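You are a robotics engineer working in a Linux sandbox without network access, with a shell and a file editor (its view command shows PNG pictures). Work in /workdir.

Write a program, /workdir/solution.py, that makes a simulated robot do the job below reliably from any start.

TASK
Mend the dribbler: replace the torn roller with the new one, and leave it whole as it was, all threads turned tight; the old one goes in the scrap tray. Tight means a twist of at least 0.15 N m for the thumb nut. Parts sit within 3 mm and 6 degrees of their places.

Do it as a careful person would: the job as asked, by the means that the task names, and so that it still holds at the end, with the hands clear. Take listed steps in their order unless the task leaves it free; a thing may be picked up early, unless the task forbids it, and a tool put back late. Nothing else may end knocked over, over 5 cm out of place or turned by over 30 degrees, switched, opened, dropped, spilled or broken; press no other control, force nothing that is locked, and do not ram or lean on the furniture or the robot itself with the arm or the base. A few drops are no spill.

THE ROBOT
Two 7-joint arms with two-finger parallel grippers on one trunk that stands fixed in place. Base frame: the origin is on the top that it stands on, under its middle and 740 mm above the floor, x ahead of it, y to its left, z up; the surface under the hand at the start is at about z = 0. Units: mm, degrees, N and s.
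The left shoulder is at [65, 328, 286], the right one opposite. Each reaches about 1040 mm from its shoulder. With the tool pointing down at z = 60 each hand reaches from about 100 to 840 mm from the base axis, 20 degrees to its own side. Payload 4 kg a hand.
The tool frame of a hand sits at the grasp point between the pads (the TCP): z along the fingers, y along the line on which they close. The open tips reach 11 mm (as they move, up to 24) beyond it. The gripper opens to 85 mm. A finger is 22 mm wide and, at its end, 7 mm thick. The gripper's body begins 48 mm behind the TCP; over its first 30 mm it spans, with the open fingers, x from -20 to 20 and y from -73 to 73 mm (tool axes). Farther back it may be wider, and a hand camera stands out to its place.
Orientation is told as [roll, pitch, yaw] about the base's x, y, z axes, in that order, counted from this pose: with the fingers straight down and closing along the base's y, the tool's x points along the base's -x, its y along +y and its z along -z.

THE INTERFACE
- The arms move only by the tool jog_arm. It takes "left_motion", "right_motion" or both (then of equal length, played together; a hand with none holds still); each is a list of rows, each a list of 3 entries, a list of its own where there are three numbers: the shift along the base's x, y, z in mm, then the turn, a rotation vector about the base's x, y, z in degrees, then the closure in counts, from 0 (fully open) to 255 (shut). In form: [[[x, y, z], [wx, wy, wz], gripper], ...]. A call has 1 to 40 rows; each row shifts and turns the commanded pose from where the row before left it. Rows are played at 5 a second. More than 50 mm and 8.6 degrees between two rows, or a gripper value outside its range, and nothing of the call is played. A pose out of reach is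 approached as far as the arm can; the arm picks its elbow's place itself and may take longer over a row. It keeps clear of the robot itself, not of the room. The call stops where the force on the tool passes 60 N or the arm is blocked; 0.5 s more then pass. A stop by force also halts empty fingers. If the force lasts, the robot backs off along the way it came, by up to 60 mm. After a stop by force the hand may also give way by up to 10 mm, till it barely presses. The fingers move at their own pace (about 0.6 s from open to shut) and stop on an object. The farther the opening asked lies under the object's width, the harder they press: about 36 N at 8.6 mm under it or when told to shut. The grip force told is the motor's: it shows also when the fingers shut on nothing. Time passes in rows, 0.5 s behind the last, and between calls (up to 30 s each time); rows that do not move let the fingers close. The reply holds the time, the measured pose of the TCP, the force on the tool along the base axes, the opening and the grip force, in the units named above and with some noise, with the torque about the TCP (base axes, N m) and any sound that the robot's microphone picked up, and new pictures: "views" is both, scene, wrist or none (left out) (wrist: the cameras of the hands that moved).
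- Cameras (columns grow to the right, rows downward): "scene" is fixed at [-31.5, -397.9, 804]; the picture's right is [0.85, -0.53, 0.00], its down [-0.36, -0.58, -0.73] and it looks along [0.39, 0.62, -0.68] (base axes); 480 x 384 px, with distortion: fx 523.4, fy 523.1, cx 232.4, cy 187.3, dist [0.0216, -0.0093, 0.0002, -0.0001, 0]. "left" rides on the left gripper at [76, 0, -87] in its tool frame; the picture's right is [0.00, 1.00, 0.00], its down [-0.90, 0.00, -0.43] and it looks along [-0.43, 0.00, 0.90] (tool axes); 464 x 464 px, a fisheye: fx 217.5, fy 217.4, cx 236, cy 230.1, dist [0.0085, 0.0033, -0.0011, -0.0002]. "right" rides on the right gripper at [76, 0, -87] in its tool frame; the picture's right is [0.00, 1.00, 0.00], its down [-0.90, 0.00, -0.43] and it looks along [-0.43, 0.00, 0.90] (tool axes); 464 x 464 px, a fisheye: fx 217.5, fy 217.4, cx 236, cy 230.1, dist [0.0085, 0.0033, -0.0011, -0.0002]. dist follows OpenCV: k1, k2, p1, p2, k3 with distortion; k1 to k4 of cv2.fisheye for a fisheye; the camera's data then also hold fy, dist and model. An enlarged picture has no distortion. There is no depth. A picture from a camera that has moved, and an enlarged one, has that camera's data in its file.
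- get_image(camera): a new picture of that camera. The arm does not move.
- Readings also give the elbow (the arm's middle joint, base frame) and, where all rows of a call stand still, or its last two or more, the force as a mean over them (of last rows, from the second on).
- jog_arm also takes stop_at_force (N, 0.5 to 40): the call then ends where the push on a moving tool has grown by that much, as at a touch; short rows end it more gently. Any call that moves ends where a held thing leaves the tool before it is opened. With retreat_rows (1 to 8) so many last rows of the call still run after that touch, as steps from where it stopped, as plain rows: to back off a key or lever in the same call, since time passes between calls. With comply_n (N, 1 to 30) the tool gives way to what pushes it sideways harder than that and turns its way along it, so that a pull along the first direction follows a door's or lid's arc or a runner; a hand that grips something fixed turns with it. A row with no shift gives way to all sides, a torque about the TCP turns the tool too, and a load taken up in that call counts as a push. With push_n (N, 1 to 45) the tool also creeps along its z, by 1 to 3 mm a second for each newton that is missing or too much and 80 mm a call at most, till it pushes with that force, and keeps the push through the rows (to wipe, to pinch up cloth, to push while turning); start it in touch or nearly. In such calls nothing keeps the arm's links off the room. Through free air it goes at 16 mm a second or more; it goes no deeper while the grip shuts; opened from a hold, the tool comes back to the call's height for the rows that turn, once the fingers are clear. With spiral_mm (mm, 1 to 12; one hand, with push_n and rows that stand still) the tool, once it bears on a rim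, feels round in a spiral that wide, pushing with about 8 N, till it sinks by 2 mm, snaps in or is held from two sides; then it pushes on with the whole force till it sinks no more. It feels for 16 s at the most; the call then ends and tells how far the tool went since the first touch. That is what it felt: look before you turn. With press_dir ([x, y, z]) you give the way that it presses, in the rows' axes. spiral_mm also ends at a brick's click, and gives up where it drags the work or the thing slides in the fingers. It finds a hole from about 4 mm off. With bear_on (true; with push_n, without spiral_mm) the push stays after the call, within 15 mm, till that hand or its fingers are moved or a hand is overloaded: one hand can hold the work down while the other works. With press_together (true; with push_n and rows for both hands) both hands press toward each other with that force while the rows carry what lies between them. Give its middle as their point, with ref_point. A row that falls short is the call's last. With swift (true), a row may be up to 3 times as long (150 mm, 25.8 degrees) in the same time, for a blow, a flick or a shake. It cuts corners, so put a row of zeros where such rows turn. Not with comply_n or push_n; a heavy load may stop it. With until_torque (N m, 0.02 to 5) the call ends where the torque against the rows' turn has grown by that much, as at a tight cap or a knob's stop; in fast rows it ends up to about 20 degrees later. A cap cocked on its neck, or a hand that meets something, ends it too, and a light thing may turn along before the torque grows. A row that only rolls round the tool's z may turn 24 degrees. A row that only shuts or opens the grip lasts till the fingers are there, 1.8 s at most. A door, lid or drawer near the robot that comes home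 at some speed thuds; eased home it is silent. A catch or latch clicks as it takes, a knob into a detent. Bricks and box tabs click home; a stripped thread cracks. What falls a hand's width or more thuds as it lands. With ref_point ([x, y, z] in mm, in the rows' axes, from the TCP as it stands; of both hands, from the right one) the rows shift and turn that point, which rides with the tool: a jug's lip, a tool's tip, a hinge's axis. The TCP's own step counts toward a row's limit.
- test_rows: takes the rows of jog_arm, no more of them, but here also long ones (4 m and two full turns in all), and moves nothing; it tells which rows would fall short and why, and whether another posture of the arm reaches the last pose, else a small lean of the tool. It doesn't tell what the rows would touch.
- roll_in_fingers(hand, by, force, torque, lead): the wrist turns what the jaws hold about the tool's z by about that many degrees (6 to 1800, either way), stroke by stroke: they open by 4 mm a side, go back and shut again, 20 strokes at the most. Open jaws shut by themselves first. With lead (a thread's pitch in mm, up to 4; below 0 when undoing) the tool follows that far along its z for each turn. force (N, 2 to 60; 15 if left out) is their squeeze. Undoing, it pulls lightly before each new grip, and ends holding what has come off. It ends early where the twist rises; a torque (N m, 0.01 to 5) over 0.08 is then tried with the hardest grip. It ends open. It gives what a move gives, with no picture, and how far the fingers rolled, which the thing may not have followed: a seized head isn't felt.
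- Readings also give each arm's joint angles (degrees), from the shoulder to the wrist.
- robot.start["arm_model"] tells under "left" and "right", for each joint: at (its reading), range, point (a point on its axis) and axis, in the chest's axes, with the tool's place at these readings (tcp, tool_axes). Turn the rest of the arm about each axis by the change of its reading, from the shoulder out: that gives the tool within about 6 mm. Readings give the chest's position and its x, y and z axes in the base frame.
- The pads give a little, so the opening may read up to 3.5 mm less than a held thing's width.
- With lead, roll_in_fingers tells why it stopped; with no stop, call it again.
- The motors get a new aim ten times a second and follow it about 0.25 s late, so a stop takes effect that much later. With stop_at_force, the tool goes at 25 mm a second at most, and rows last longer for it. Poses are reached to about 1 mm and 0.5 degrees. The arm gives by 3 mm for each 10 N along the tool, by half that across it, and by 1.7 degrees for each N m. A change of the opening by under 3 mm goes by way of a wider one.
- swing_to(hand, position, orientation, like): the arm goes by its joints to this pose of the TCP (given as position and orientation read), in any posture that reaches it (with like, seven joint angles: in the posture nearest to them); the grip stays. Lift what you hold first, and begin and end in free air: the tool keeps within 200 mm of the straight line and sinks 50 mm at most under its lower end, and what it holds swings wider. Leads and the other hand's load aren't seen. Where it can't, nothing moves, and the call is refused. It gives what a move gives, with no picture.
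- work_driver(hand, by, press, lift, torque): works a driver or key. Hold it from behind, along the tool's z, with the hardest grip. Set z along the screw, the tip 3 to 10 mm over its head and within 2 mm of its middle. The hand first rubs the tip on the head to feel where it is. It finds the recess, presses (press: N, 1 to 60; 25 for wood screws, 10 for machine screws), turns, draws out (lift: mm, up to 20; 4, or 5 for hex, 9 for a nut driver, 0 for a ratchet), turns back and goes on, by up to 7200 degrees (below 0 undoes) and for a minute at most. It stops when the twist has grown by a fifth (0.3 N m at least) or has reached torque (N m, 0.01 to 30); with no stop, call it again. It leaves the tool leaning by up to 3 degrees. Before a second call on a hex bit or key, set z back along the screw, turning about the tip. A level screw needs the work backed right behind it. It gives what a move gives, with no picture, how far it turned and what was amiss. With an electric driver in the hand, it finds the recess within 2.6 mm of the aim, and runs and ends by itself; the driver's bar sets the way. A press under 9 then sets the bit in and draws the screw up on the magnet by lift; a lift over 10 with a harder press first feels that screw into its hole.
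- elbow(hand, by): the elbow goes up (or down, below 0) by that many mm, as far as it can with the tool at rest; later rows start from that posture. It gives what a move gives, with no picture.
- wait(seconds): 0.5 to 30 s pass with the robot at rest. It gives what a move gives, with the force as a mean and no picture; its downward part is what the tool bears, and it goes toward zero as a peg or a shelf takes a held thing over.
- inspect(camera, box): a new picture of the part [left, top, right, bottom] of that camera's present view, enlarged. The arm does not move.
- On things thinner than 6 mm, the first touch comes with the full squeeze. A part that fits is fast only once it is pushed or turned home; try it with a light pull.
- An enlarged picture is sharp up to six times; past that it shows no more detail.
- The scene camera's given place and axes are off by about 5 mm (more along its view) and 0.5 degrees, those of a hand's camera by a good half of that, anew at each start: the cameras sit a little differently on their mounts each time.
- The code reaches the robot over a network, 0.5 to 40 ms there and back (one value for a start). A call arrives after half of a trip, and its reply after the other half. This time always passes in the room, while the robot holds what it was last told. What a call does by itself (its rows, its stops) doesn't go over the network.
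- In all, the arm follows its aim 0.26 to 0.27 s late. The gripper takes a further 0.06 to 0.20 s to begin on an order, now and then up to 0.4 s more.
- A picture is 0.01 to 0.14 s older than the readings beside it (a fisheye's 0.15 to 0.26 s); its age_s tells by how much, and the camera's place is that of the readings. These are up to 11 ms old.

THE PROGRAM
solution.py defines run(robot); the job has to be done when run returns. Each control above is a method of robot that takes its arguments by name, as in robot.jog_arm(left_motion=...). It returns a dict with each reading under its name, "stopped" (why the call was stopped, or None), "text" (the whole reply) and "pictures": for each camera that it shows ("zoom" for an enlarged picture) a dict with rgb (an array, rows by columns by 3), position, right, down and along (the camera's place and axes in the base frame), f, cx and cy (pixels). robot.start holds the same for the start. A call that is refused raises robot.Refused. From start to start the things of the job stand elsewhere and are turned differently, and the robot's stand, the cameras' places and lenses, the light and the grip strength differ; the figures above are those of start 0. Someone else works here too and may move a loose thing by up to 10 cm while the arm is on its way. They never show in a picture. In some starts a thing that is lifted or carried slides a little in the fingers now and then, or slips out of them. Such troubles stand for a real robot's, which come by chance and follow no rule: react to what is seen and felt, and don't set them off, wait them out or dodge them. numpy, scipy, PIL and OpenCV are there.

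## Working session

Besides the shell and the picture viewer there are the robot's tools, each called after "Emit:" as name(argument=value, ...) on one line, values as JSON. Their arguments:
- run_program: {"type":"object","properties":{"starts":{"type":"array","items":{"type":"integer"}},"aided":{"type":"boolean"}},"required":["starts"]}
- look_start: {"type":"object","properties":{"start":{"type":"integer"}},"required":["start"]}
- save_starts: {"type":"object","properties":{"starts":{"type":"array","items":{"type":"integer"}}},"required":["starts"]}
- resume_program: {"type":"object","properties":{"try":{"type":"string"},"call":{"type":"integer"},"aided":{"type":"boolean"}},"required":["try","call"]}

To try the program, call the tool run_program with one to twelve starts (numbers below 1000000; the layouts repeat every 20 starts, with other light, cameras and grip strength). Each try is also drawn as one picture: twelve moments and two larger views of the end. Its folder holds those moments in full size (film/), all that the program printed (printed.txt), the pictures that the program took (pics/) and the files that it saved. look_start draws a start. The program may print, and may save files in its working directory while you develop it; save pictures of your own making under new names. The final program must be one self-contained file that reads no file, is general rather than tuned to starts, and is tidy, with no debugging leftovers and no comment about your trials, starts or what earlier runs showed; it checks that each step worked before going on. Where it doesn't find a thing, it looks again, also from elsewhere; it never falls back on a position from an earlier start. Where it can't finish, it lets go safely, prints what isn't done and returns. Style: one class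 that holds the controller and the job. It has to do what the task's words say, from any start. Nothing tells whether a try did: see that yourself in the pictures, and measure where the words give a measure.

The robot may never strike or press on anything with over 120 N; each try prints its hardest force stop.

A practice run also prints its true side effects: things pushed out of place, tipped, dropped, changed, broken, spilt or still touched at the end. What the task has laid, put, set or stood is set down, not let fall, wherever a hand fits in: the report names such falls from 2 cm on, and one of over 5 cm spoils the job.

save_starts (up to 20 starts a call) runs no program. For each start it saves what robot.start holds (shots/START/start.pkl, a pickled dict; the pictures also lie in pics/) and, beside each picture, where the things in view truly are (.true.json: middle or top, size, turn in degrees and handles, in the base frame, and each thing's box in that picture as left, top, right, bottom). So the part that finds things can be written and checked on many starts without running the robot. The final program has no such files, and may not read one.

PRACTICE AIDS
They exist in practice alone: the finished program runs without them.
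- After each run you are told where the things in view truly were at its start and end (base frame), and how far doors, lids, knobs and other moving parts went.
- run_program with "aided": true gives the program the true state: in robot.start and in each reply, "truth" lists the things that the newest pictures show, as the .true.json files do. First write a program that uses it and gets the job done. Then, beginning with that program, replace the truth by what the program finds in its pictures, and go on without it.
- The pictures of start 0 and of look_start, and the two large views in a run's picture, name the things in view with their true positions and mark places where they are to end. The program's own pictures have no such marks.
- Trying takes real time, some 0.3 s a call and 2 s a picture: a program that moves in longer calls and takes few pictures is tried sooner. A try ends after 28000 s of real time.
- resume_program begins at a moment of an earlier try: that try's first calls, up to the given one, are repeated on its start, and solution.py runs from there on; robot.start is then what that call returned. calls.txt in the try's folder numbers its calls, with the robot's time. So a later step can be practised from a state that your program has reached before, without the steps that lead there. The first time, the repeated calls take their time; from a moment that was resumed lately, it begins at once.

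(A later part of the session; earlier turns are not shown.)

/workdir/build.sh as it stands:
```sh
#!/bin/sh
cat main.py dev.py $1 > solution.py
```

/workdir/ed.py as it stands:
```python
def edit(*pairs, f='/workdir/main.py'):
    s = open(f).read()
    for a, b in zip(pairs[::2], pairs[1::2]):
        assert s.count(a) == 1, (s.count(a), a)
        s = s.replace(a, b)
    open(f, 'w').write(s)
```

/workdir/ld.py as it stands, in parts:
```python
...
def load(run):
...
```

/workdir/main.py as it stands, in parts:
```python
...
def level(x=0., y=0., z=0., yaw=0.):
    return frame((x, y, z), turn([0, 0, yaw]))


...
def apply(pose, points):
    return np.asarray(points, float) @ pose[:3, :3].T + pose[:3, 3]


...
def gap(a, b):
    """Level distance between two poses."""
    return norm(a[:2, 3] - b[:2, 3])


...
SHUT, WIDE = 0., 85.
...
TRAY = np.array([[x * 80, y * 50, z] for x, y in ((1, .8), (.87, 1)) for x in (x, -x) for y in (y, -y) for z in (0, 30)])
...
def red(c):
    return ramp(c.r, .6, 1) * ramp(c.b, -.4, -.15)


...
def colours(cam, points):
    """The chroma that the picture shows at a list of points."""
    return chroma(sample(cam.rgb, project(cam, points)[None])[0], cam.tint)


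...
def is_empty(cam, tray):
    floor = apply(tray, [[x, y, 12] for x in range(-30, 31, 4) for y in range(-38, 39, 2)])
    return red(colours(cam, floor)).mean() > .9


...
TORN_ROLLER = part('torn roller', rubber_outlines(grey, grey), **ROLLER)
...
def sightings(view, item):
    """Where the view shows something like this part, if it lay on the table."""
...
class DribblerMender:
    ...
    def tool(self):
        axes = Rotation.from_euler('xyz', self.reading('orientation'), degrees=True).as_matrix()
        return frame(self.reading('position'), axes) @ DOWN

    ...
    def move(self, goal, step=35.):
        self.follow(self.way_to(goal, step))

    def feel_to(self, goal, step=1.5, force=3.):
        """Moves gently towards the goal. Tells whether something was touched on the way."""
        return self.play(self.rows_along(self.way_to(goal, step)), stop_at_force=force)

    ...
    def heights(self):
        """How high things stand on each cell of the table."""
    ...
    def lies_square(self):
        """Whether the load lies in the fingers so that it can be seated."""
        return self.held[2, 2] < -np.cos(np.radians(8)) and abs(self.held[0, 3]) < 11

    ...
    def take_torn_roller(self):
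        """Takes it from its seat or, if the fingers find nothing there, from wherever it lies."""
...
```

View /workdir/runs/018_start6/film.png

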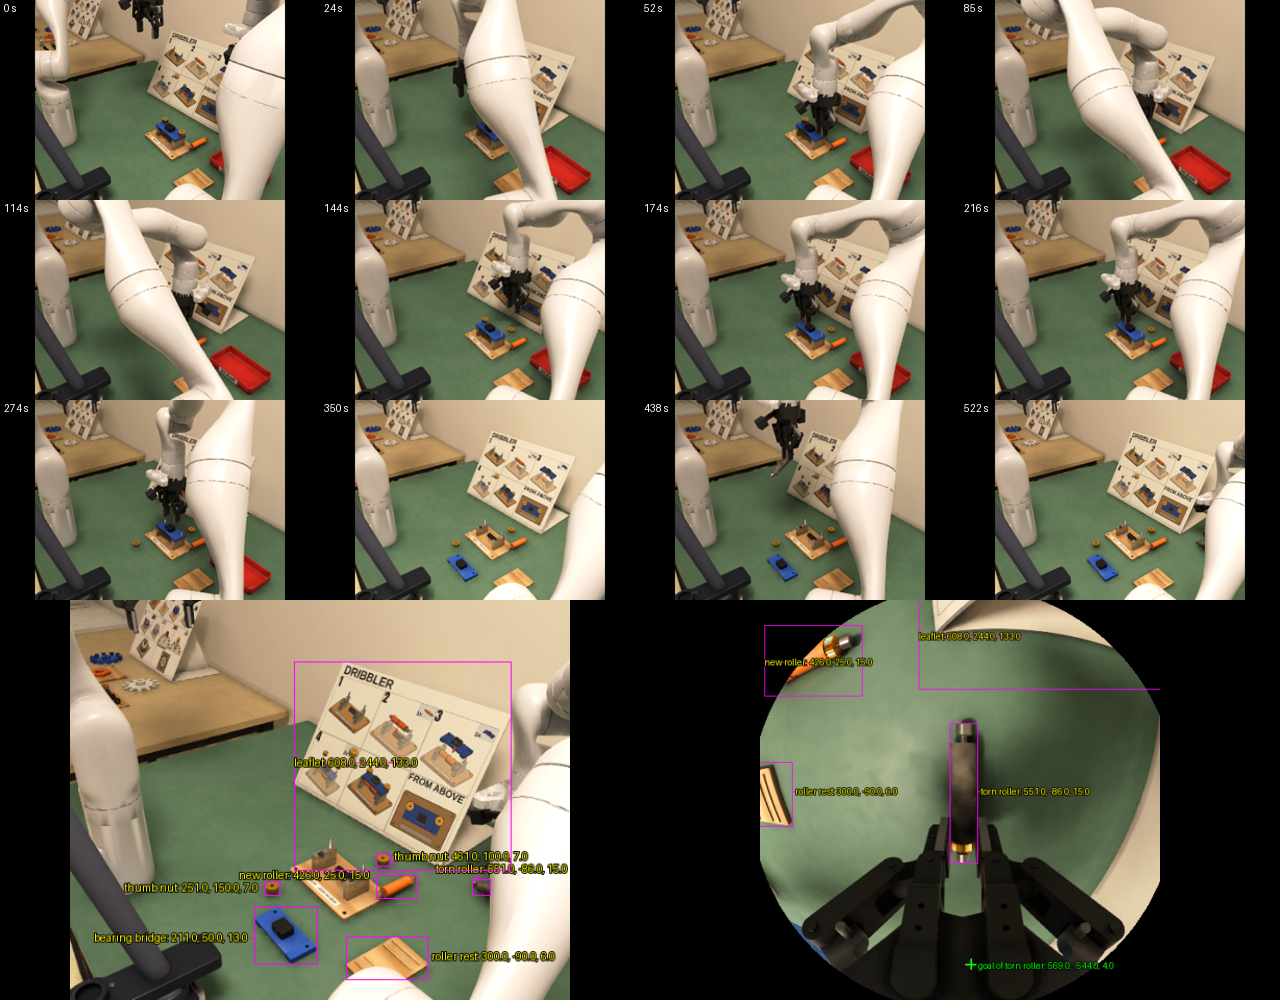

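```bash
cd /workdir && awk '/#226 /,/#262 /' runs/018_start3/log.txt | cut -c1-210 | grep -v "fit \["; echo ------; awk '/#174 /,/#215 /' runs/018_start4/log.txt | cut -c1-210 | grep -v "fit \["
```

```text
    #226 450 3r  [360.8, 101.3, 135.3] [0.4, 0.9, -179.5] F [0.5, 0.4, 0.8] M [0.01, -0.01, 0.01] w 45.7 j7 -47.8 ez 614 
    #227 450 2r  [360.9, 101.0, 135.7] [0.3, 0.9, -179.5] F [0.02, -0.06, 0.03] M [0.0, 0.03, -0.03] w 45.7 j7 -47.8 ez 614 
    #228 inspect {'camera': 'right', 'box': [151, 140, 323, 311]}
    = [360.6   99.81  46.8 ] [ 0.59 -0.14  0.42]
       TRUTH bearing bridge [360.0, 100.0, 58.0] -90.0 0
 > change_to right
 > screw_on .
  > put_nut_on .
   > fetch thumb nut [372.09  54.04  55.  ] [0.   0.   0.09] None
    > find thumb nut [372.09  54.04  55.  ] [0.   0.   0.09]
     > survey 40 -50 0
      #229 456 24r  [399.9, 49.2, 329.8] [0.3, -0.1, 0.2] F [-0.7, 0.3, -0.6] M [0.02, 0.0, -0.03] w 85.2 j7 121.0 ez 649 
      #230 get_image {'camera': 'right'}
     > spot_part . thumb nut [372.09  54.04  55.  ] [0.   0.   0.09]
      = [250.71  50.94   0.  ] [ 0.  0. 90.]
     > change_to right
     = [250.71  50.94   0.  ] [ 0.  0. 90.]
    > plan_grasp thumb nut [250.71  50.94   0.  ] [ 0.  0. 90.] None
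     = [250.71  50.94  27.5 ] [0. 0. 0.] 36
    > pick_up thumb nut [250.71  50.94   0.  ] [ 0.  0. 90.] None
     > plan_grasp thumb nut [250.71  50.94   0.  ] [ 0.  0. 90.] None
      = [250.71  50.94  27.5 ] [0. 0. 0.] 36
     > locate thumb nut . [250.71  50.94 107.5 ] [0. 0. 0.]
      #231 460 7r  [246.0, 103.8, 115.1] [0.1, 0.1, -0.1] F [0.0, -0.2, 0.2] M [-0.01, 0.0, 0.02] w 36.5 j7 95.2 ez 623 
      #232 461 2r  [251.5, 106.4, 121.5] [0.2, 0.1, -0.1] F [0.3, -0.2, 0.5] M [0.02, -0.02, 0.03] w 36.5 j7 96.0 ez 623 
      #233 462 2r  [251.5, 106.3, 121.3] [0.1, 0.1, -0.1] F [0.2, -0.2, -0.1] M [-0.03, 0.02, 0.0] w 36.5 j7 96.0 ez 623 
      #234 inspect {'camera': 'right', 'box': [119, 179, 220, 279]}
      #235 463 3r  [251.9, 52.7, 109.2] [0.2, 0.1, -0.1] F [-0.6, -0.2, 0.6] M [0.01, 0.03, -0.02] w 36.5 j7 97.0 ez 634 
      #236 464 2r  [251.9, 53.0, 109.0] [0.1, 0.1, -0.1] F [0.3, 0.09, 0.13] M [0.02, -0.03, -0.02] w 36.5 j7 97.0 ez 639 
      #237 inspect {'camera': 'right', 'box': [178, 181, 287, 290]}
      = [249.83  51.35   1.85] [-0.02  0.19 93.92]
         TRUTH thumb nut [250.0, 130.0, 7.0] -82.0 0
         TRUTH thumb nut [250.0, 51.0, 7.0] -84.0 0
     > plan_grasp thumb nut [249.83  51.35   1.85] [-0.02  0.19 93.92] None
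      = [249.82  51.38  29.35] [0. 0. 0.] 36
     #238 466 2r  [251.3, 52.5, 100.7] [0.1, 0.1, -0.1] F [-0.3, 0.3, -0.1] M [-0.01, 0.01, 0.0] w 36.5 j7 96.4 ez 636 
     #239 467 2r  [251.7, 51.5, 73.4] [-0.3, -0.2, -0.1] F [0.0, 0.3, -1.1] M [-0.01, 0.0, -0.02] w 36.5 j7 94.2 ez 619 
     #240 468 2r  [251.7, 51.6, 73.5] [-0.2, -0.2, -0.1] F [0.28, -0.02, 0.18] M [0.05, 0.03, 0.04] w 36.5 j7 94.2 ez 619 
     #241 inspect {'camera': 'right', 'box': [191, 182, 281, 272]}
     > take thumb nut [249.83  51.35   1.85] [-0.02  0.19 93.92] [249.82  51.38  29.35] [0. 0. 0.]
      #242 470 9r {'stop_at_force': 4} [253.2, 51.9, 31.7] [-0.3, -0.3, -0.1] F [0.2, 0.2, -0.3] M [0.0, 0.0, -0.03] w 36.5 j7 91.5 ez 601 
      #243 471 1r  [253.6, 52.2, 31.5] [-0.2, -0.2, -0.1] F [0.23, 0.04, 0.0] M [0.03, -0.03, -0.05] w 36.5 j7 91.6 ez 600 
      #244 472 2r  [255.1, 52.1, 60.3] [-0.2, -0.2, -0.1] F [0.4, 0.7, 0.1] M [0.01, -0.01, 0.02] w 36.5 j7 94.1 ez 614 
      #245 473 2r  [248.9, 51.5, 60.1] [0.2, 0.1, 0.4] F [1.0, 0.2, -0.3] M [0.0, -0.01, 0.02] w 36.5 j7 94.0 ez 615 
 !! Trying again: the fingers did not get the thumb nut.
 > change_to right
 > screw_on .
  > put_nut_on .
   > fetch thumb nut [372.09  54.04  55.  ] [0.   0.   0.09] None
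    > find thumb nut [372.09  54.04  55.  ] [0.   0.   0.09]
     > survey 40 -50 0
      #246 474 4r  [246.4, 53.4, 119.0] [0.2, 0.1, 0.4] F [0.4, 0.0, 0.6] M [0.01, 0.03, 0.02] w 36.5 j7 97.0 ez 642 
      #247 476 7r  [398.5, 49.9, 329.2] [0.1, 0.1, 0.0] F [-0.5, -0.4, 0.1] M [-0.02, 0.0, -0.02] w 84.6 j7 120.7 ez 647 
      #248 get_image {'camera': 'right'}
     > spot_part . thumb nut [372.09  54.04  55.  ] [0.   0.   0.09]
      = [252.4   48.97   0.  ] [ 0.    0.   35.54]
     > change_to right
     = [252.4   48.97   0.  ] [ 0.    0.   35.54]
    > plan_grasp thumb nut [252.4   48.97   0.  ] [ 0.    0.   35.54] None
     = [252.4   48.97  27.5 ] [0. 0. 0.] 36
    > pick_up thumb nut [252.4   48.97   0.  ] [ 0.    0.   35.54] None
     > plan_grasp thumb nut [252.4   48.97   0.  ] [ 0.    0.   35.54] None
      = [252.4   48.97  27.5 ] [0. 0. 0.] 36
     > locate thumb nut . [252.4   48.97 107.5 ] [0. 0. 0.]
      #249 480 7r  [254.5, 104.1, 120.1] [0.0, 0.2, 0.0] F [0.3, -0.6, 0.1] M [0.01, -0.03, 0.01] w 35.7 j7 95.6 ez 619 
      #250 481 2r  [254.9, 104.0, 120.6] [0.0, 0.2, -0.1] F [0.1, -0.04, 0.13] M [0.02, 0.01, 0.01] w 35.7 j7 95.6 ez 619 
      #251 inspect {'camera': 'right', 'box': [115, 174, 224, 282]}
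      #252 482 3r  [253.6, 49.6, 107.0] [0.1, 0.2, -0.1] F [0.1, 0.3, -0.2] M [-0.03, 0.02, 0.0] w 35.7 j7 97.5 ez 636 
      #253 483 2r  [253.7, 49.8, 107.0] [0.0, 0.2, -0.1] F [-0.11, 0.1, 0.17] M [0.04, 0.02, 0.0] w 35.7 j7 97.5 ez 637 
      #254 inspect {'camera': 'right', 'box': [175, 178, 294, 297]}
      = [250.19  51.15   1.2 ] [-0.28 -0.07 24.25]
         TRUTH thumb nut [250.0, 130.0, 7.0] -82.0 0
         TRUTH thumb nut [250.0, 51.0, 7.0] -84.0 0
     > plan_grasp thumb nut [250.19  51.15   1.2 ] [-0.28 -0.07 24.25] None
      = [250.16  51.19  28.7 ] [0. 0. 0.] 36
     #255 485 2r  [250.9, 51.1, 98.5] [0.0, 0.2, -0.1] F [0.1, -0.6, 0.6] M [0.0, 0.06, -0.02] w 35.7 j7 96.5 ez 635 
     #256 486 2r  [251.0, 51.4, 72.3] [0.2, 0.0, 0.0] F [-0.8, 0.5, 0.4] M [0.01, 0.02, 0.0] w 35.7 j7 94.6 ez 625 
     #257 487 2r  [251.0, 51.3, 72.5] [0.2, 0.0, 0.0] F [0.19, 0.21, 0.1] M [0.0, 0.01, 0.0] w 35.7 j7 94.6 ez 623 
     #258 inspect {'camera': 'right', 'box': [190, 183, 280, 273]}
     > take thumb nut [250.19  51.15   1.2 ] [-0.28 -0.07 24.25] [250.16  51.19  28.7 ] [0. 0. 0.]
      #259 489 9r {'stop_at_force': 4} [249.3, 50.2, 29.3] [0.1, 0.0, 0.0] F [1.1, 0.5, -0.3] M [-0.01, 0.02, 0.01] w 35.7 j7 91.5 ez 597 
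      #260 490 1r  [249.2, 50.1, 29.3] [0.1, 0.0, 0.0] F [0.02, -0.29, 0.21] M [0.0, 0.0, 0.01] w 23.7 j7 91.5 ez 597 
      #261 492 5r {'stop_at_force': 15} [248.1, 51.1, 53.7] [0.1, 0.0, -0.1] F [0.7, -0.6, -1.0] M [-0.03, -0.05, -0.01] w 23.7 j7 92.7 ez 610 
   > measure_load
    #262 493 2r  [248.1, 51.1, 53.3] [0.1, 0.0, 0.0] F [0.21, 0.26, -0.23] M [0.07, 0.02, -0.02] w 23.7 j7 92.7 ez 610 
------
    #174 356 1r  [349.4, 104.0, 83.6] [0.0, 0.0, -89.6] F [0.06, -0.18, 0.14] M [0.01, 0.01, 0.01] w 0.2 j7 34.6 ez 596 
 !! Trying again: the new roller slipped out of the fingers.
 > change_to right
 > seat_new_roller
  > fetch new roller [349.1   99.94  40.  ] [  0.     0.   -89.93] [349.1   99.94  40.  ] [  0.     0.   -89.93]
   > find new roller [349.1   99.94  40.  ] [  0.     0.   -89.93]
    > survey 40 -50 0
     #175 357 3r  [349.6, 104.2, 116.1] [0.0, 0.0, -89.6] F [0.3, 0.2, 0.6] M [-0.02, 0.0, -0.01] w 0.2 j7 34.5 ez 610 
     #176 360 13r  [399.0, 50.4, 331.2] [0.2, -0.2, 0.4] F [-0.3, 0.0, 0.4] M [-0.02, 0.0, -0.01] w 85.5 j7 124.4 ez 656 
     #177 get_image {'camera': 'right'}
    > spot_part . new roller [349.1   99.94  40.  ] [  0.     0.   -89.93]
     = [260.87 125.98   9.  ] [ 0.   0.  28.3]
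    > change_to right
    = [260.87 125.98   9.  ] [ 0.   0.  28.3]
   > plan_grasp new roller [260.87 125.98   9.  ] [ 0.   0.  28.3] [349.1   99.94  40.  ] [  0.     0.   -89.93]
    = [281.12 136.89  26.  ] [ 0.   0.  28.3] 32
   > pick_up new roller [260.87 125.98   9.  ] [ 0.   0.  28.3] [349.1   99.94  40.  ] [  0.     0.   -89.93]
    > plan_grasp new roller [260.87 125.98   9.  ] [ 0.   0.  28.3] [349.1   99.94  40.  ] [  0.     0.   -89.93]
     = [281.12 136.89  26.  ] [ 0.   0.  28.3] 32
    > locate new roller . [281.12 136.89 106.  ] [ 0.   0.  28.3]
     #178 367 7r  [307.5, 86.0, 118.1] [-0.3, -0.1, 28.2] F [-0.2, -0.7, 0.4] M [0.02, 0.03, 0.01] w 32.5 j7 131.9 ez 617 
     #179 368 2r  [307.3, 86.1, 118.1] [-0.3, -0.1, 28.1] F [-0.37, -0.16, 0.11] M [0.0, -0.04, -0.04] w 32.5 j7 131.9 ez 617 
     #180 inspect {'camera': 'right', 'box': [212, 121, 394, 303]}
     #181 369 3r  [280.1, 137.3, 114.3] [-0.3, -0.1, 28.2] F [0.5, 0.4, -0.5] M [0.02, 0.01, -0.03] w 32.5 j7 126.9 ez 600 
     #182 370 2r  [280.4, 137.0, 114.5] [-0.3, -0.1, 28.1] F [-0.25, 0.18, 0.0] M [0.01, 0.02, -0.01] w 32.5 j7 127.0 ez 600 
     #183 inspect {'camera': 'right', 'box': [128, 118, 316, 307]}
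     = [258.87 123.42  10.03] [   0.     -0.16 -151.82]
        TRUTH new roller [259.0, 124.0, 9.0] -152.0 136
    > plan_grasp new roller [258.87 123.42  10.03] [   0.     -0.16 -151.82] [349.1   99.94  40.  ] [  0.     0.   -89.93]
     = [279.19 134.3   26.97] [   0.     -0.16 -151.82] 32
    #184 379 24r  [277.4, 134.7, 96.7] [-0.1, -0.4, -151.8] F [0.0, 0.1, -0.1] M [-0.03, 0.04, 0.02] w 32.5 j7 -20.9 ez 601 
    #185 380 2r  [277.9, 133.1, 68.1] [0.1, -0.3, -151.8] F [0.3, -0.4, 0.7] M [0.01, 0.0, 0.0] w 32.5 j7 -20.1 ez 587 
    #186 380 2r  [278.0, 133.2, 68.6] [0.0, -0.2, -151.8] F [0.09, 0.1, 0.15] M [0.0, 0.02, 0.04] w 32.5 j7 -20.1 ez 587 
    #187 inspect {'camera': 'right', 'box': [163, 180, 313, 330]}
    > take new roller [258.87 123.42  10.03] [   0.     -0.16 -151.82] [279.19 134.3   26.97] [   0.     -0.16 -151.82]
     #188 383 9r {'stop_at_force': 4} [277.4, 134.5, 36.0] [0.0, -0.3, -151.8] F [-0.1, 0.3, -0.5] M [0.01, 0.0, -0.01] w 32.5 j7 -19.5 ez 574 stopped in row 9 (right hand): the force on the tool changed by as 
     #189 384 1r  [276.7, 134.0, 36.2] [0.0, -0.2, -151.8] F [-0.13, -0.25, 0.08] M [-0.05, 0.04, 0.02] w 32.5 j7 -19.5 ez 574 
     #190 385 2r  [277.3, 135.7, 66.1] [0.0, -0.2, -151.8] F [0.7, -1.2, -0.1] M [0.02, -0.01, -0.04] w 32.5 j7 -20.7 ez 588 
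 !! Trying again: the fingers did not get the new roller.
 > change_to right
 > seat_new_roller
  > fetch new roller [349.1   99.94  40.  ] [  0.     0.   -89.93] [349.1   99.94  40.  ] [  0.     0.   -89.93]
   > find new roller [349.1   99.94  40.  ] [  0.     0.   -89.93]
    > survey 40 -50 0
     #191 386 3r  [278.7, 136.6, 115.6] [0.0, -0.2, -151.8] F [0.1, 0.9, -0.1] M [0.02, 0.01, 0.02] w 32.5 j7 -22.4 ez 607 
     #192 391 20r  [398.3, 48.0, 331.1] [0.1, 0.2, 0.2] F [0.5, 0.4, 0.8] M [0.04, 0.01, -0.02] w 85.2 j7 128.2 ez 657 
     #193 get_image {'camera': 'right'}
    > spot_part . new roller [349.1   99.94  40.  ] [  0.     0.   -89.93]
     = [263.47 127.75   9.  ] [ 0.    0.   26.57]
    > change_to right
    = [263.47 127.75   9.  ] [ 0.    0.   26.57]
   > plan_grasp new roller [263.47 127.75   9.  ] [ 0.    0.   26.57] [349.1   99.94  40.  ] [  0.     0.   -89.93]
    = [276.89 134.46  26.  ] [ 0.    0.   26.57] 32
   > pick_up new roller [263.47 127.75   9.  ] [ 0.    0.   26.57] [349.1   99.94  40.  ] [  0.     0.   -89.93]
    > plan_grasp new roller [263.47 127.75   9.  ] [ 0.    0.   26.57] [349.1   99.94  40.  ] [  0.     0.   -89.93]
     = [276.89 134.46  26.  ] [ 0.    0.   26.57] 32
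    > locate new roller . [276.89 134.46 106.  ] [ 0.    0.   26.57]
     #194 395 7r  [299.2, 80.7, 115.1] [0.2, 0.2, 26.6] F [-0.5, -0.3, 0.4] M [0.02, 0.0, 0.03] w 31.5 j7 135.8 ez 627 
     #195 396 2r  [301.7, 86.5, 116.5] [-0.2, -0.4, 26.5] F [-0.7, 0.3, -0.7] M [0.0, 0.01, -0.01] w 31.5 j7 135.1 ez 626 
     #196 397 2r  [301.7, 86.5, 116.5] [-0.2, -0.4, 26.5] F [0.32, -0.16, 0.12] M [0.01, 0.02, -0.01] w 31.5 j7 135.1 ez 626 
     #197 inspect {'camera': 'right', 'box': [207, 127, 390, 310]}
     #198 398 3r  [279.4, 136.8, 114.0] [-0.2, -0.4, 26.5] F [0.0, 0.1, 0.0] M [-0.02, 0.0, 0.02] w 31.5 j7 131.3 ez 608 
     #199 399 2r  [279.6, 136.6, 114.2] [-0.2, -0.4, 26.5] F [-0.01, 0.19, -0.08] M [0.0, -0.01, 0.03] w 31.5 j7 131.3 ez 607 
     #200 inspect {'camera': 'right', 'box': [128, 122, 316, 310]}
     = [258.74 123.23  10.32] [   0.     -0.35 -151.74]
        TRUTH new roller [259.0, 124.0, 9.0] -152.0 136
    > plan_grasp new roller [258.74 123.23  10.32] [   0.     -0.35 -151.74] [349.1   99.94  40.  ] [  0.     0.   -89.93]
     = [279.09 134.17  27.18] [   0.     -0.35 -151.74] 32
    #201 407 24r  [281.1, 138.3, 99.4] [0.0, -0.5, -151.8] F [0.4, -0.4, -0.5] M [-0.02, -0.01, -0.01] w 31.5 j7 -15.4 ez 593 
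    #202 408 2r  [279.4, 134.3, 97.5] [-0.1, -0.5, -151.8] F [-0.7, 1.0, 0.2] M [-0.02, -0.01, -0.02] w 31.5 j7 -15.2 ez 590 
    #203 409 2r  [279.5, 133.8, 68.7] [0.0, -0.5, -151.8] F [0.5, 0.1, 1.3] M [0.02, 0.0, -0.01] w 31.5 j7 -14.1 ez 579 
    #204 410 2r  [279.5, 134.0, 69.1] [-0.1, -0.5, -151.8] F [-0.09, 0.08, -0.16] M [-0.01, 0.02, 0.03] w 31.5 j7 -14.1 ez 577 
    #205 inspect {'camera': 'right', 'box': [164, 182, 313, 331]}
    > take new roller [258.74 123.23  10.32] [   0.     -0.35 -151.74] [279.09 134.17  27.18] [   0.     -0.35 -151.74]
     #206 412 9r {'stop_at_force': 4} [279.0, 134.2, 26.9] [0.0, -0.5, -151.8] F [0.0, 0.5, 0.1] M [0.01, 0.02, -0.01] w 31.5 j7 -12.7 ez 558 
     #207 413 1r  [278.6, 135.3, 27.3] [0.0, -0.5, -151.8] F [0.07, 0.02, 0.59] M [0.02, -0.01, 0.0] w 18.1 j7 -12.8 ez 557 
     #208 415 5r {'stop_at_force': 15} [279.3, 133.8, 53.0] [0.0, -0.5, -151.8] F [-0.9, -0.7, -0.2] M [-0.02, -0.01, -0.03] w 18.1 j7 -13.9 ez 573 
  > park
   > free_place
    = [250.34  30.94  26.12] [   0.     -0.15 -151.74]
   > carry [250.34  30.94  26.12] [   0.     -0.15 -151.74]
    #209 420 11r  [251.4, 31.7, 63.9] [-0.2, 0.0, -151.8] F [-1.1, 0.5, 0.3] M [0.0, -0.01, -0.03] w 18.1 j7 -7.6 ez 625 
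   #210 420 2r  [251.5, 31.7, 63.8] [-0.2, 0.0, -151.8] F [0.09, 0.13, -0.51] M [-0.03, -0.02, -0.01] w 17.2 j7 -7.5 ez 625 
   #211 inspect {'camera': 'right', 'box': [174, 168, 303, 297]}
   > lay [250.34  30.94  26.12] [   0.     -0.15 -151.74]
    #212 422 2r  [251.4, 32.1, 44.1] [0.0, -0.1, -151.7] F [0.5, -0.5, -0.9] M [-0.01, -0.01, 0.03] w 17.2 j7 -6.3 ez 613 
    #213 424 12r {'stop_at_force': 3.0} [250.7, 30.0, 27.6] [0.0, -0.2, -151.7] F [-0.2, 0.2, 0.2] M [-0.02, 0.04, 0.0] w 17.2 j7 -3.7 ez 604 stopped in row 8 (right hand): the force on the tool changed by as m
    #214 425 1r  [250.7, 30.0, 27.6] [0.0, -0.2, -151.7] F [0.22, 0.12, -0.09] M [0.0, 0.01, -0.01] w 32.1 j7 -3.7 ez 604 
    #215 426 4r  [250.0, 31.6, 73.3] [0.0, -0.1, -151.7] F [0.0, 0.0, -0.7] M [-0.01, -0.01, 0.02] w 32.1 j7 -8.0 ez 631 
```

```bash
cd /workdir && cat > e8.py <<'EOF'
from ed import edit
edit('''        self.load = self.held = None            # the part in the hand, and its pose in the tool frame
''','''        self.load = self.held = None            # the part in the hand, and its pose in the tool frame
        self.slack = 0.                         # how much lower the part may hang, if that pose is in doubt
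''',
'''        heights = ndimage.maximum_filter(np.maximum(self.heights(), 26), 7) + 10
''','''        heights = ndimage.maximum_filter(np.maximum(self.heights(), 26), 7) + 10 + self.slack
''',
'''        if opening > SHUT:
            self.load = None
''','''        if opening > SHUT:
            self.load, self.slack = None, 0.
''',
'''            lost, self.load = self.load, None
''','''            lost, self.load, self.slack = self.load, None, 0.
''',
'''        if quality > .4:
            self.held = inv(tool) @ pose
        if quality <= .4 or not self.lies_square():
''','''        if quality > .4:
            self.held = inv(tool) @ pose
        else:
            self.doubt_load()
        if self.slack or not self.lies_square():
''',
'''    def measure_load(self):
''','''    def doubt_load(self):
        self.slack = .8 * np.ptp(self.load.bounds, axis=0).max()

    def measure_load(self):
''',
'''        arrived = norm(self.tool()[:3, 3] - grasp[:3, 3]) < 4
''','''        arrived = (abs(apply(inv(grasp), self.tool()[:3, 3])) < [6, 4, 4]).all()
''',
'''        self.move(level(z=18) @ goal, 20)
        if not self.feel_to(level(z=-10) @ goal, 2.5) or self.aim[2, 3] > goal[2, 3] + 15:
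            raise LookupError''','''        self.move(level(z=18 + self.slack) @ goal, 20)
        if not self.feel_to(level(z=-10) @ goal, 2.5) or self.aim[2, 3] > goal[2, 3] + 15 + self.slack:
            self.doubt_load()
            raise LookupError''',
'''        if not self.load:
            if self.roller_out and not is_empty(self.view.cam, tray):
                return
            self.take_torn_roller()
''','''        if self.load:
            self.measure_load()
        elif self.roller_out and not is_empty(self.view.cam, tray):
            return
        else:
            self.take_torn_roller()
''')
EOF
python3 e8.py; grep -n "slack" main.py; for s in 0 1 2; do echo == $s; awk '/INJECTED drop of torn/,/> seat_new_roller/' runs/018_start$s/log.txt | cut -c1-170 | grep -v "^ *#"; done
```

```text
592:        self.slack = 0.                         # how much lower the part may hang, if that pose is in doubt
701:            lost, self.load, self.slack = self.load, None, 0.
734:            self.load, self.slack = None, 0.
765:        heights = ndimage.maximum_filter(np.maximum(self.heights(), 26), 7) + 10 + self.slack
916:        self.slack = .8 * np.ptp(self.load.bounds, axis=0).max()
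927:        if self.slack or not self.lies_square():
1039:        self.move(level(z=18 + self.slack) @ goal, 20)
1040:        if not self.feel_to(level(z=-10) @ goal, 2.5) or self.aim[2, 3] > goal[2, 3] + 15 + self.slack:
== 0
   !! INJECTED drop of torn roller row 9 of 19
 !! Trying again: the torn roller slipped out of the fingers.
 > change_to right
 > scrap_torn_roller
  > survey 40 -50 0
  > take torn roller [348.95 100.01  40.  ] [  0.     0.   -89.97] [348.95 100.01  57.  ] [  0.     0.   -89.97]
  > fetch torn roller [359.95 100.01   0.  ] [0.   0.   0.03]
   > find torn roller [359.95 100.01   0.  ] [0.   0.   0.03]
    > survey 40 -50 0
    > spot_part . torn roller [359.95 100.01   0.  ] [0.   0.   0.03]
     = [400.73   8.91   9.  ] [ 0.    0.   82.23]
    > change_to right
    = [400.73   8.91   9.  ] [ 0.    0.   82.23]
   > plan_grasp torn roller [400.73   8.91   9.  ] [ 0.    0.   82.23] None
    = [399.79   1.97  26.  ] [  0.     0.   -97.77] 32
   > pick_up torn roller [400.73   8.91   9.  ] [ 0.    0.   82.23] None
    > plan_grasp torn roller [400.73   8.91   9.  ] [ 0.    0.   82.23] None
     = [399.79   1.97  26.  ] [  0.     0.   -97.77] 32
    > locate torn roller . [399.79   1.97 106.  ] [  0.     0.   -97.77]
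        fit [-0.04  1.7   6.48  3.46 -7.56  0.46] 0.77
        fit [0.89 8.65 6.58 5.26 6.25 0.96] 0.78
        fit [-1.   -5.18  6.57  3.86 -3.88  0.64] 0.78
        fit [-0.2  -2.02 -0.89  5.05  1.09  0.67] 0.91
     = [399.75   2.71  14.22] [  0.     9.22 -96.53]
        TRUTH torn roller [400.0, 3.0, 15.0] -96.0 64
    > plan_grasp torn roller [399.75   2.71  14.22] [  0.     9.22 -96.53] None
     = [399.44   0.    31.  ] [  0.     9.22 -96.53] 32
       fit [ 0.11 -0.19 -0.    0.   -0.    0.24] 0.85
    > take torn roller [399.75   2.71  14.22] [  0.     9.22 -96.53] [399.44   0.    31.  ] [  0.     9.22 -96.53]
  > carry [ 442.47 -135.39   30.03] [ -0.    -0.02 -89.97]
     fit [ 2.79  0.19 -0.   -0.    0.    0.07] 0.89
  > lay [ 445.25 -135.21   30.02] [ -0.    -0.02 -89.9 ]
 > change_to right
 > seat_new_roller
== 1
   !! INJECTED drop of torn roller row 9 of 19
 !! Trying again: the torn roller slipped out of the fingers.
 > change_to right
 > scrap_torn_roller
  > survey 40 -50 0
  > take torn roller [348.88  99.9   40.  ] [  0.     0.   -89.83] [348.88  99.9   57.  ] [  0.     0.   -89.83]
  > fetch torn roller [359.88  99.94   0.  ] [0.   0.   0.17]
   > find torn roller [359.88  99.94   0.  ] [0.   0.   0.17]
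    > survey 40 -50 0
    > spot_part . torn roller [359.88  99.94   0.  ] [0.   0.   0.17]
     = [397.97  -5.99   9.  ] [ 0.    0.   79.22]
    > change_to right
    = [397.97  -5.99   9.  ] [ 0.    0.   79.22]
   > plan_grasp torn roller [397.97  -5.99   9.  ] [ 0.    0.   79.22] None
    = [397.97  -5.99  26.  ] [   0.      0.   -100.78] 32
   > pick_up torn roller [397.97  -5.99   9.  ] [ 0.    0.   79.22] None
    > plan_grasp torn roller [397.97  -5.99   9.  ] [ 0.    0.   79.22] None
     = [397.97  -5.99  26.  ] [   0.      0.   -100.78] 32
    > locate torn roller . [397.97  -5.99 106.  ] [   0.      0.   -100.78]
        fit [-1.63 -4.14  1.17 -0.4   5.73  0.29] 0.77
        fit [-0.32  2.75  1.14 -1.66 -1.37  0.31] 0.76
        fit [-0.97 -0.36  1.46  1.73  2.19  0.33] 0.66
        fit [-0.36 -2.5  -0.93  5.48  0.05  0.42] 0.93
     = [394.9  -18.53   9.4 ] [   0.      3.93 -100.03]
        TRUTH torn roller [395.0, -18.0, 11.0] -100.0 24
    > plan_grasp torn roller [394.9  -18.53   9.4 ] [   0.      3.93 -100.03] None
     = [394.7  -19.68  26.36] [   0.      3.93 -100.03] 32
       fit [ 0.01 -0.09  0.   -0.    0.   -0.18] 0.85
    > take torn roller [394.9  -18.53   9.4 ] [   0.      3.93 -100.03] [394.7  -19.68  26.36] [   0.      3.93 -100.03]
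  > carry [ 443.38 -135.3    30.44] [ -0.    -0.13 -89.87]
     fit [ 2.29 -1.28 -0.01 -0.    0.    0.83] 0.89
  > lay [ 445.67 -136.58   30.43] [ -0.    -0.14 -89.04]
 > change_to right
 > seat_new_roller
== 2
   !! INJECTED drop of torn roller row 14 of 19
 !! Trying again: the torn roller slipped out of the fingers.
 > change_to right
 > scrap_torn_roller
  > survey 40 -50 0
  > take torn roller [ 317.55 -106.55   40.  ] [  0.   0. -45.] [ 317.55 -106.55   57.  ] [  0.   0. 135.]
  > fetch torn roller [325.33 -98.78   0.  ] [ 0.  0. 45.]
   > find torn roller [325.33 -98.78   0.  ] [ 0.  0. 45.]
    > survey 40 -50 0
    > spot_part . torn roller [325.33 -98.78   0.  ] [ 0.  0. 45.]
     = [ 501.65 -174.87    9.  ] [  0.     0.   128.66]
    > change_to right
    = [ 501.65 -174.87    9.  ] [  0.     0.   128.66]
   > plan_grasp torn roller [ 501.65 -174.87    9.  ] [  0.     0.   128.66] None
    = [ 485.17 -158.61   28.31] [ -8.     0.   128.66] 26
   > pick_up torn roller [ 501.65 -174.87    9.  ] [  0.     0.   128.66] None
    > plan_grasp torn roller [ 501.65 -174.87    9.  ] [  0.     0.   128.66] None
     = [ 485.17 -158.61   28.31] [ -8.     0.   128.66] 26
    > locate torn roller . [ 485.17 -158.61  108.31] [ -8.     0.   128.66]
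        fit [-6.14 -3.8  23.41 32.13  5.81  1.66] 0.91
        fit [-10.52   1.78  23.12  31.22   6.27   1.81] 0.89
        fit [-1.83 -8.94 22.67 13.44 26.14  8.31] 0.86
        fit [-0.42 -0.06  2.17 -0.28 -3.97 -1.81] 0.94
     = [ 498.82 -182.49   31.75] [  0.    25.09 -45.75]
        TRUTH torn roller [499.0, -182.0, 29.0] -46.0 27
    > plan_grasp torn roller [ 498.82 -182.49   31.75] [  0.    25.09 -45.75] None
     = [ 490.97 -171.03   56.75] [  8.   -25.09 134.25] 32
       fit [ 1.92 -0.17 -0.   -0.   -0.    0.06] 0.49
    > take torn roller [ 498.82 -182.49   31.75] [  0.    25.09 -45.75] [ 490.97 -171.03   56.75] [  8.   -25.09 134.25]
  > carry [ 534.38 -189.88   29.97] [  0.    -0.22 134.89]
     fit [ 1.62  0.89 -0.    0.    0.    0.03] 0.9
  > lay [ 535.99 -188.99   29.97] [  0.    -0.22 134.93]
 > change_to right
 > seat_new_roller
```

```bash
cd /workdir && cat > e9.py <<'EOF'
from ed import edit
edit('''        if quality > .4:
            self.held = inv(tool) @ pose
''','''        if quality > .4:
            self.held, self.slack = inv(tool) @ pose, 0.
''',
'''    return red(colours(cam, floor)).mean() > .9
''','''    return red(colours(cam, floor)).mean() > .9


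def reaches_over_rim(roller, tray):
    ends = apply(inv(tray) @ roller, [[-48, 0, 0], [48, 0, 0]])
    return gap(roller, tray) < 120 and (abs(ends[:, :2]) > TRAY.max(0)[:2]).any()
''',
'''        if self.load:
            self.measure_load()
        elif self.roller_out and not is_empty(self.view.cam, tray):
            return
''','''        on_rim = any(reaches_over_rim(pose, tray) for pose in sightings(self.view, TORN_ROLLER))
        if self.load:
            self.measure_load()
        elif self.roller_out and not on_rim and not is_empty(self.view.cam, tray):
            return
''')
EOF
python3 e9.py; ./build.sh tw2.py
```

```text
(no output)
```

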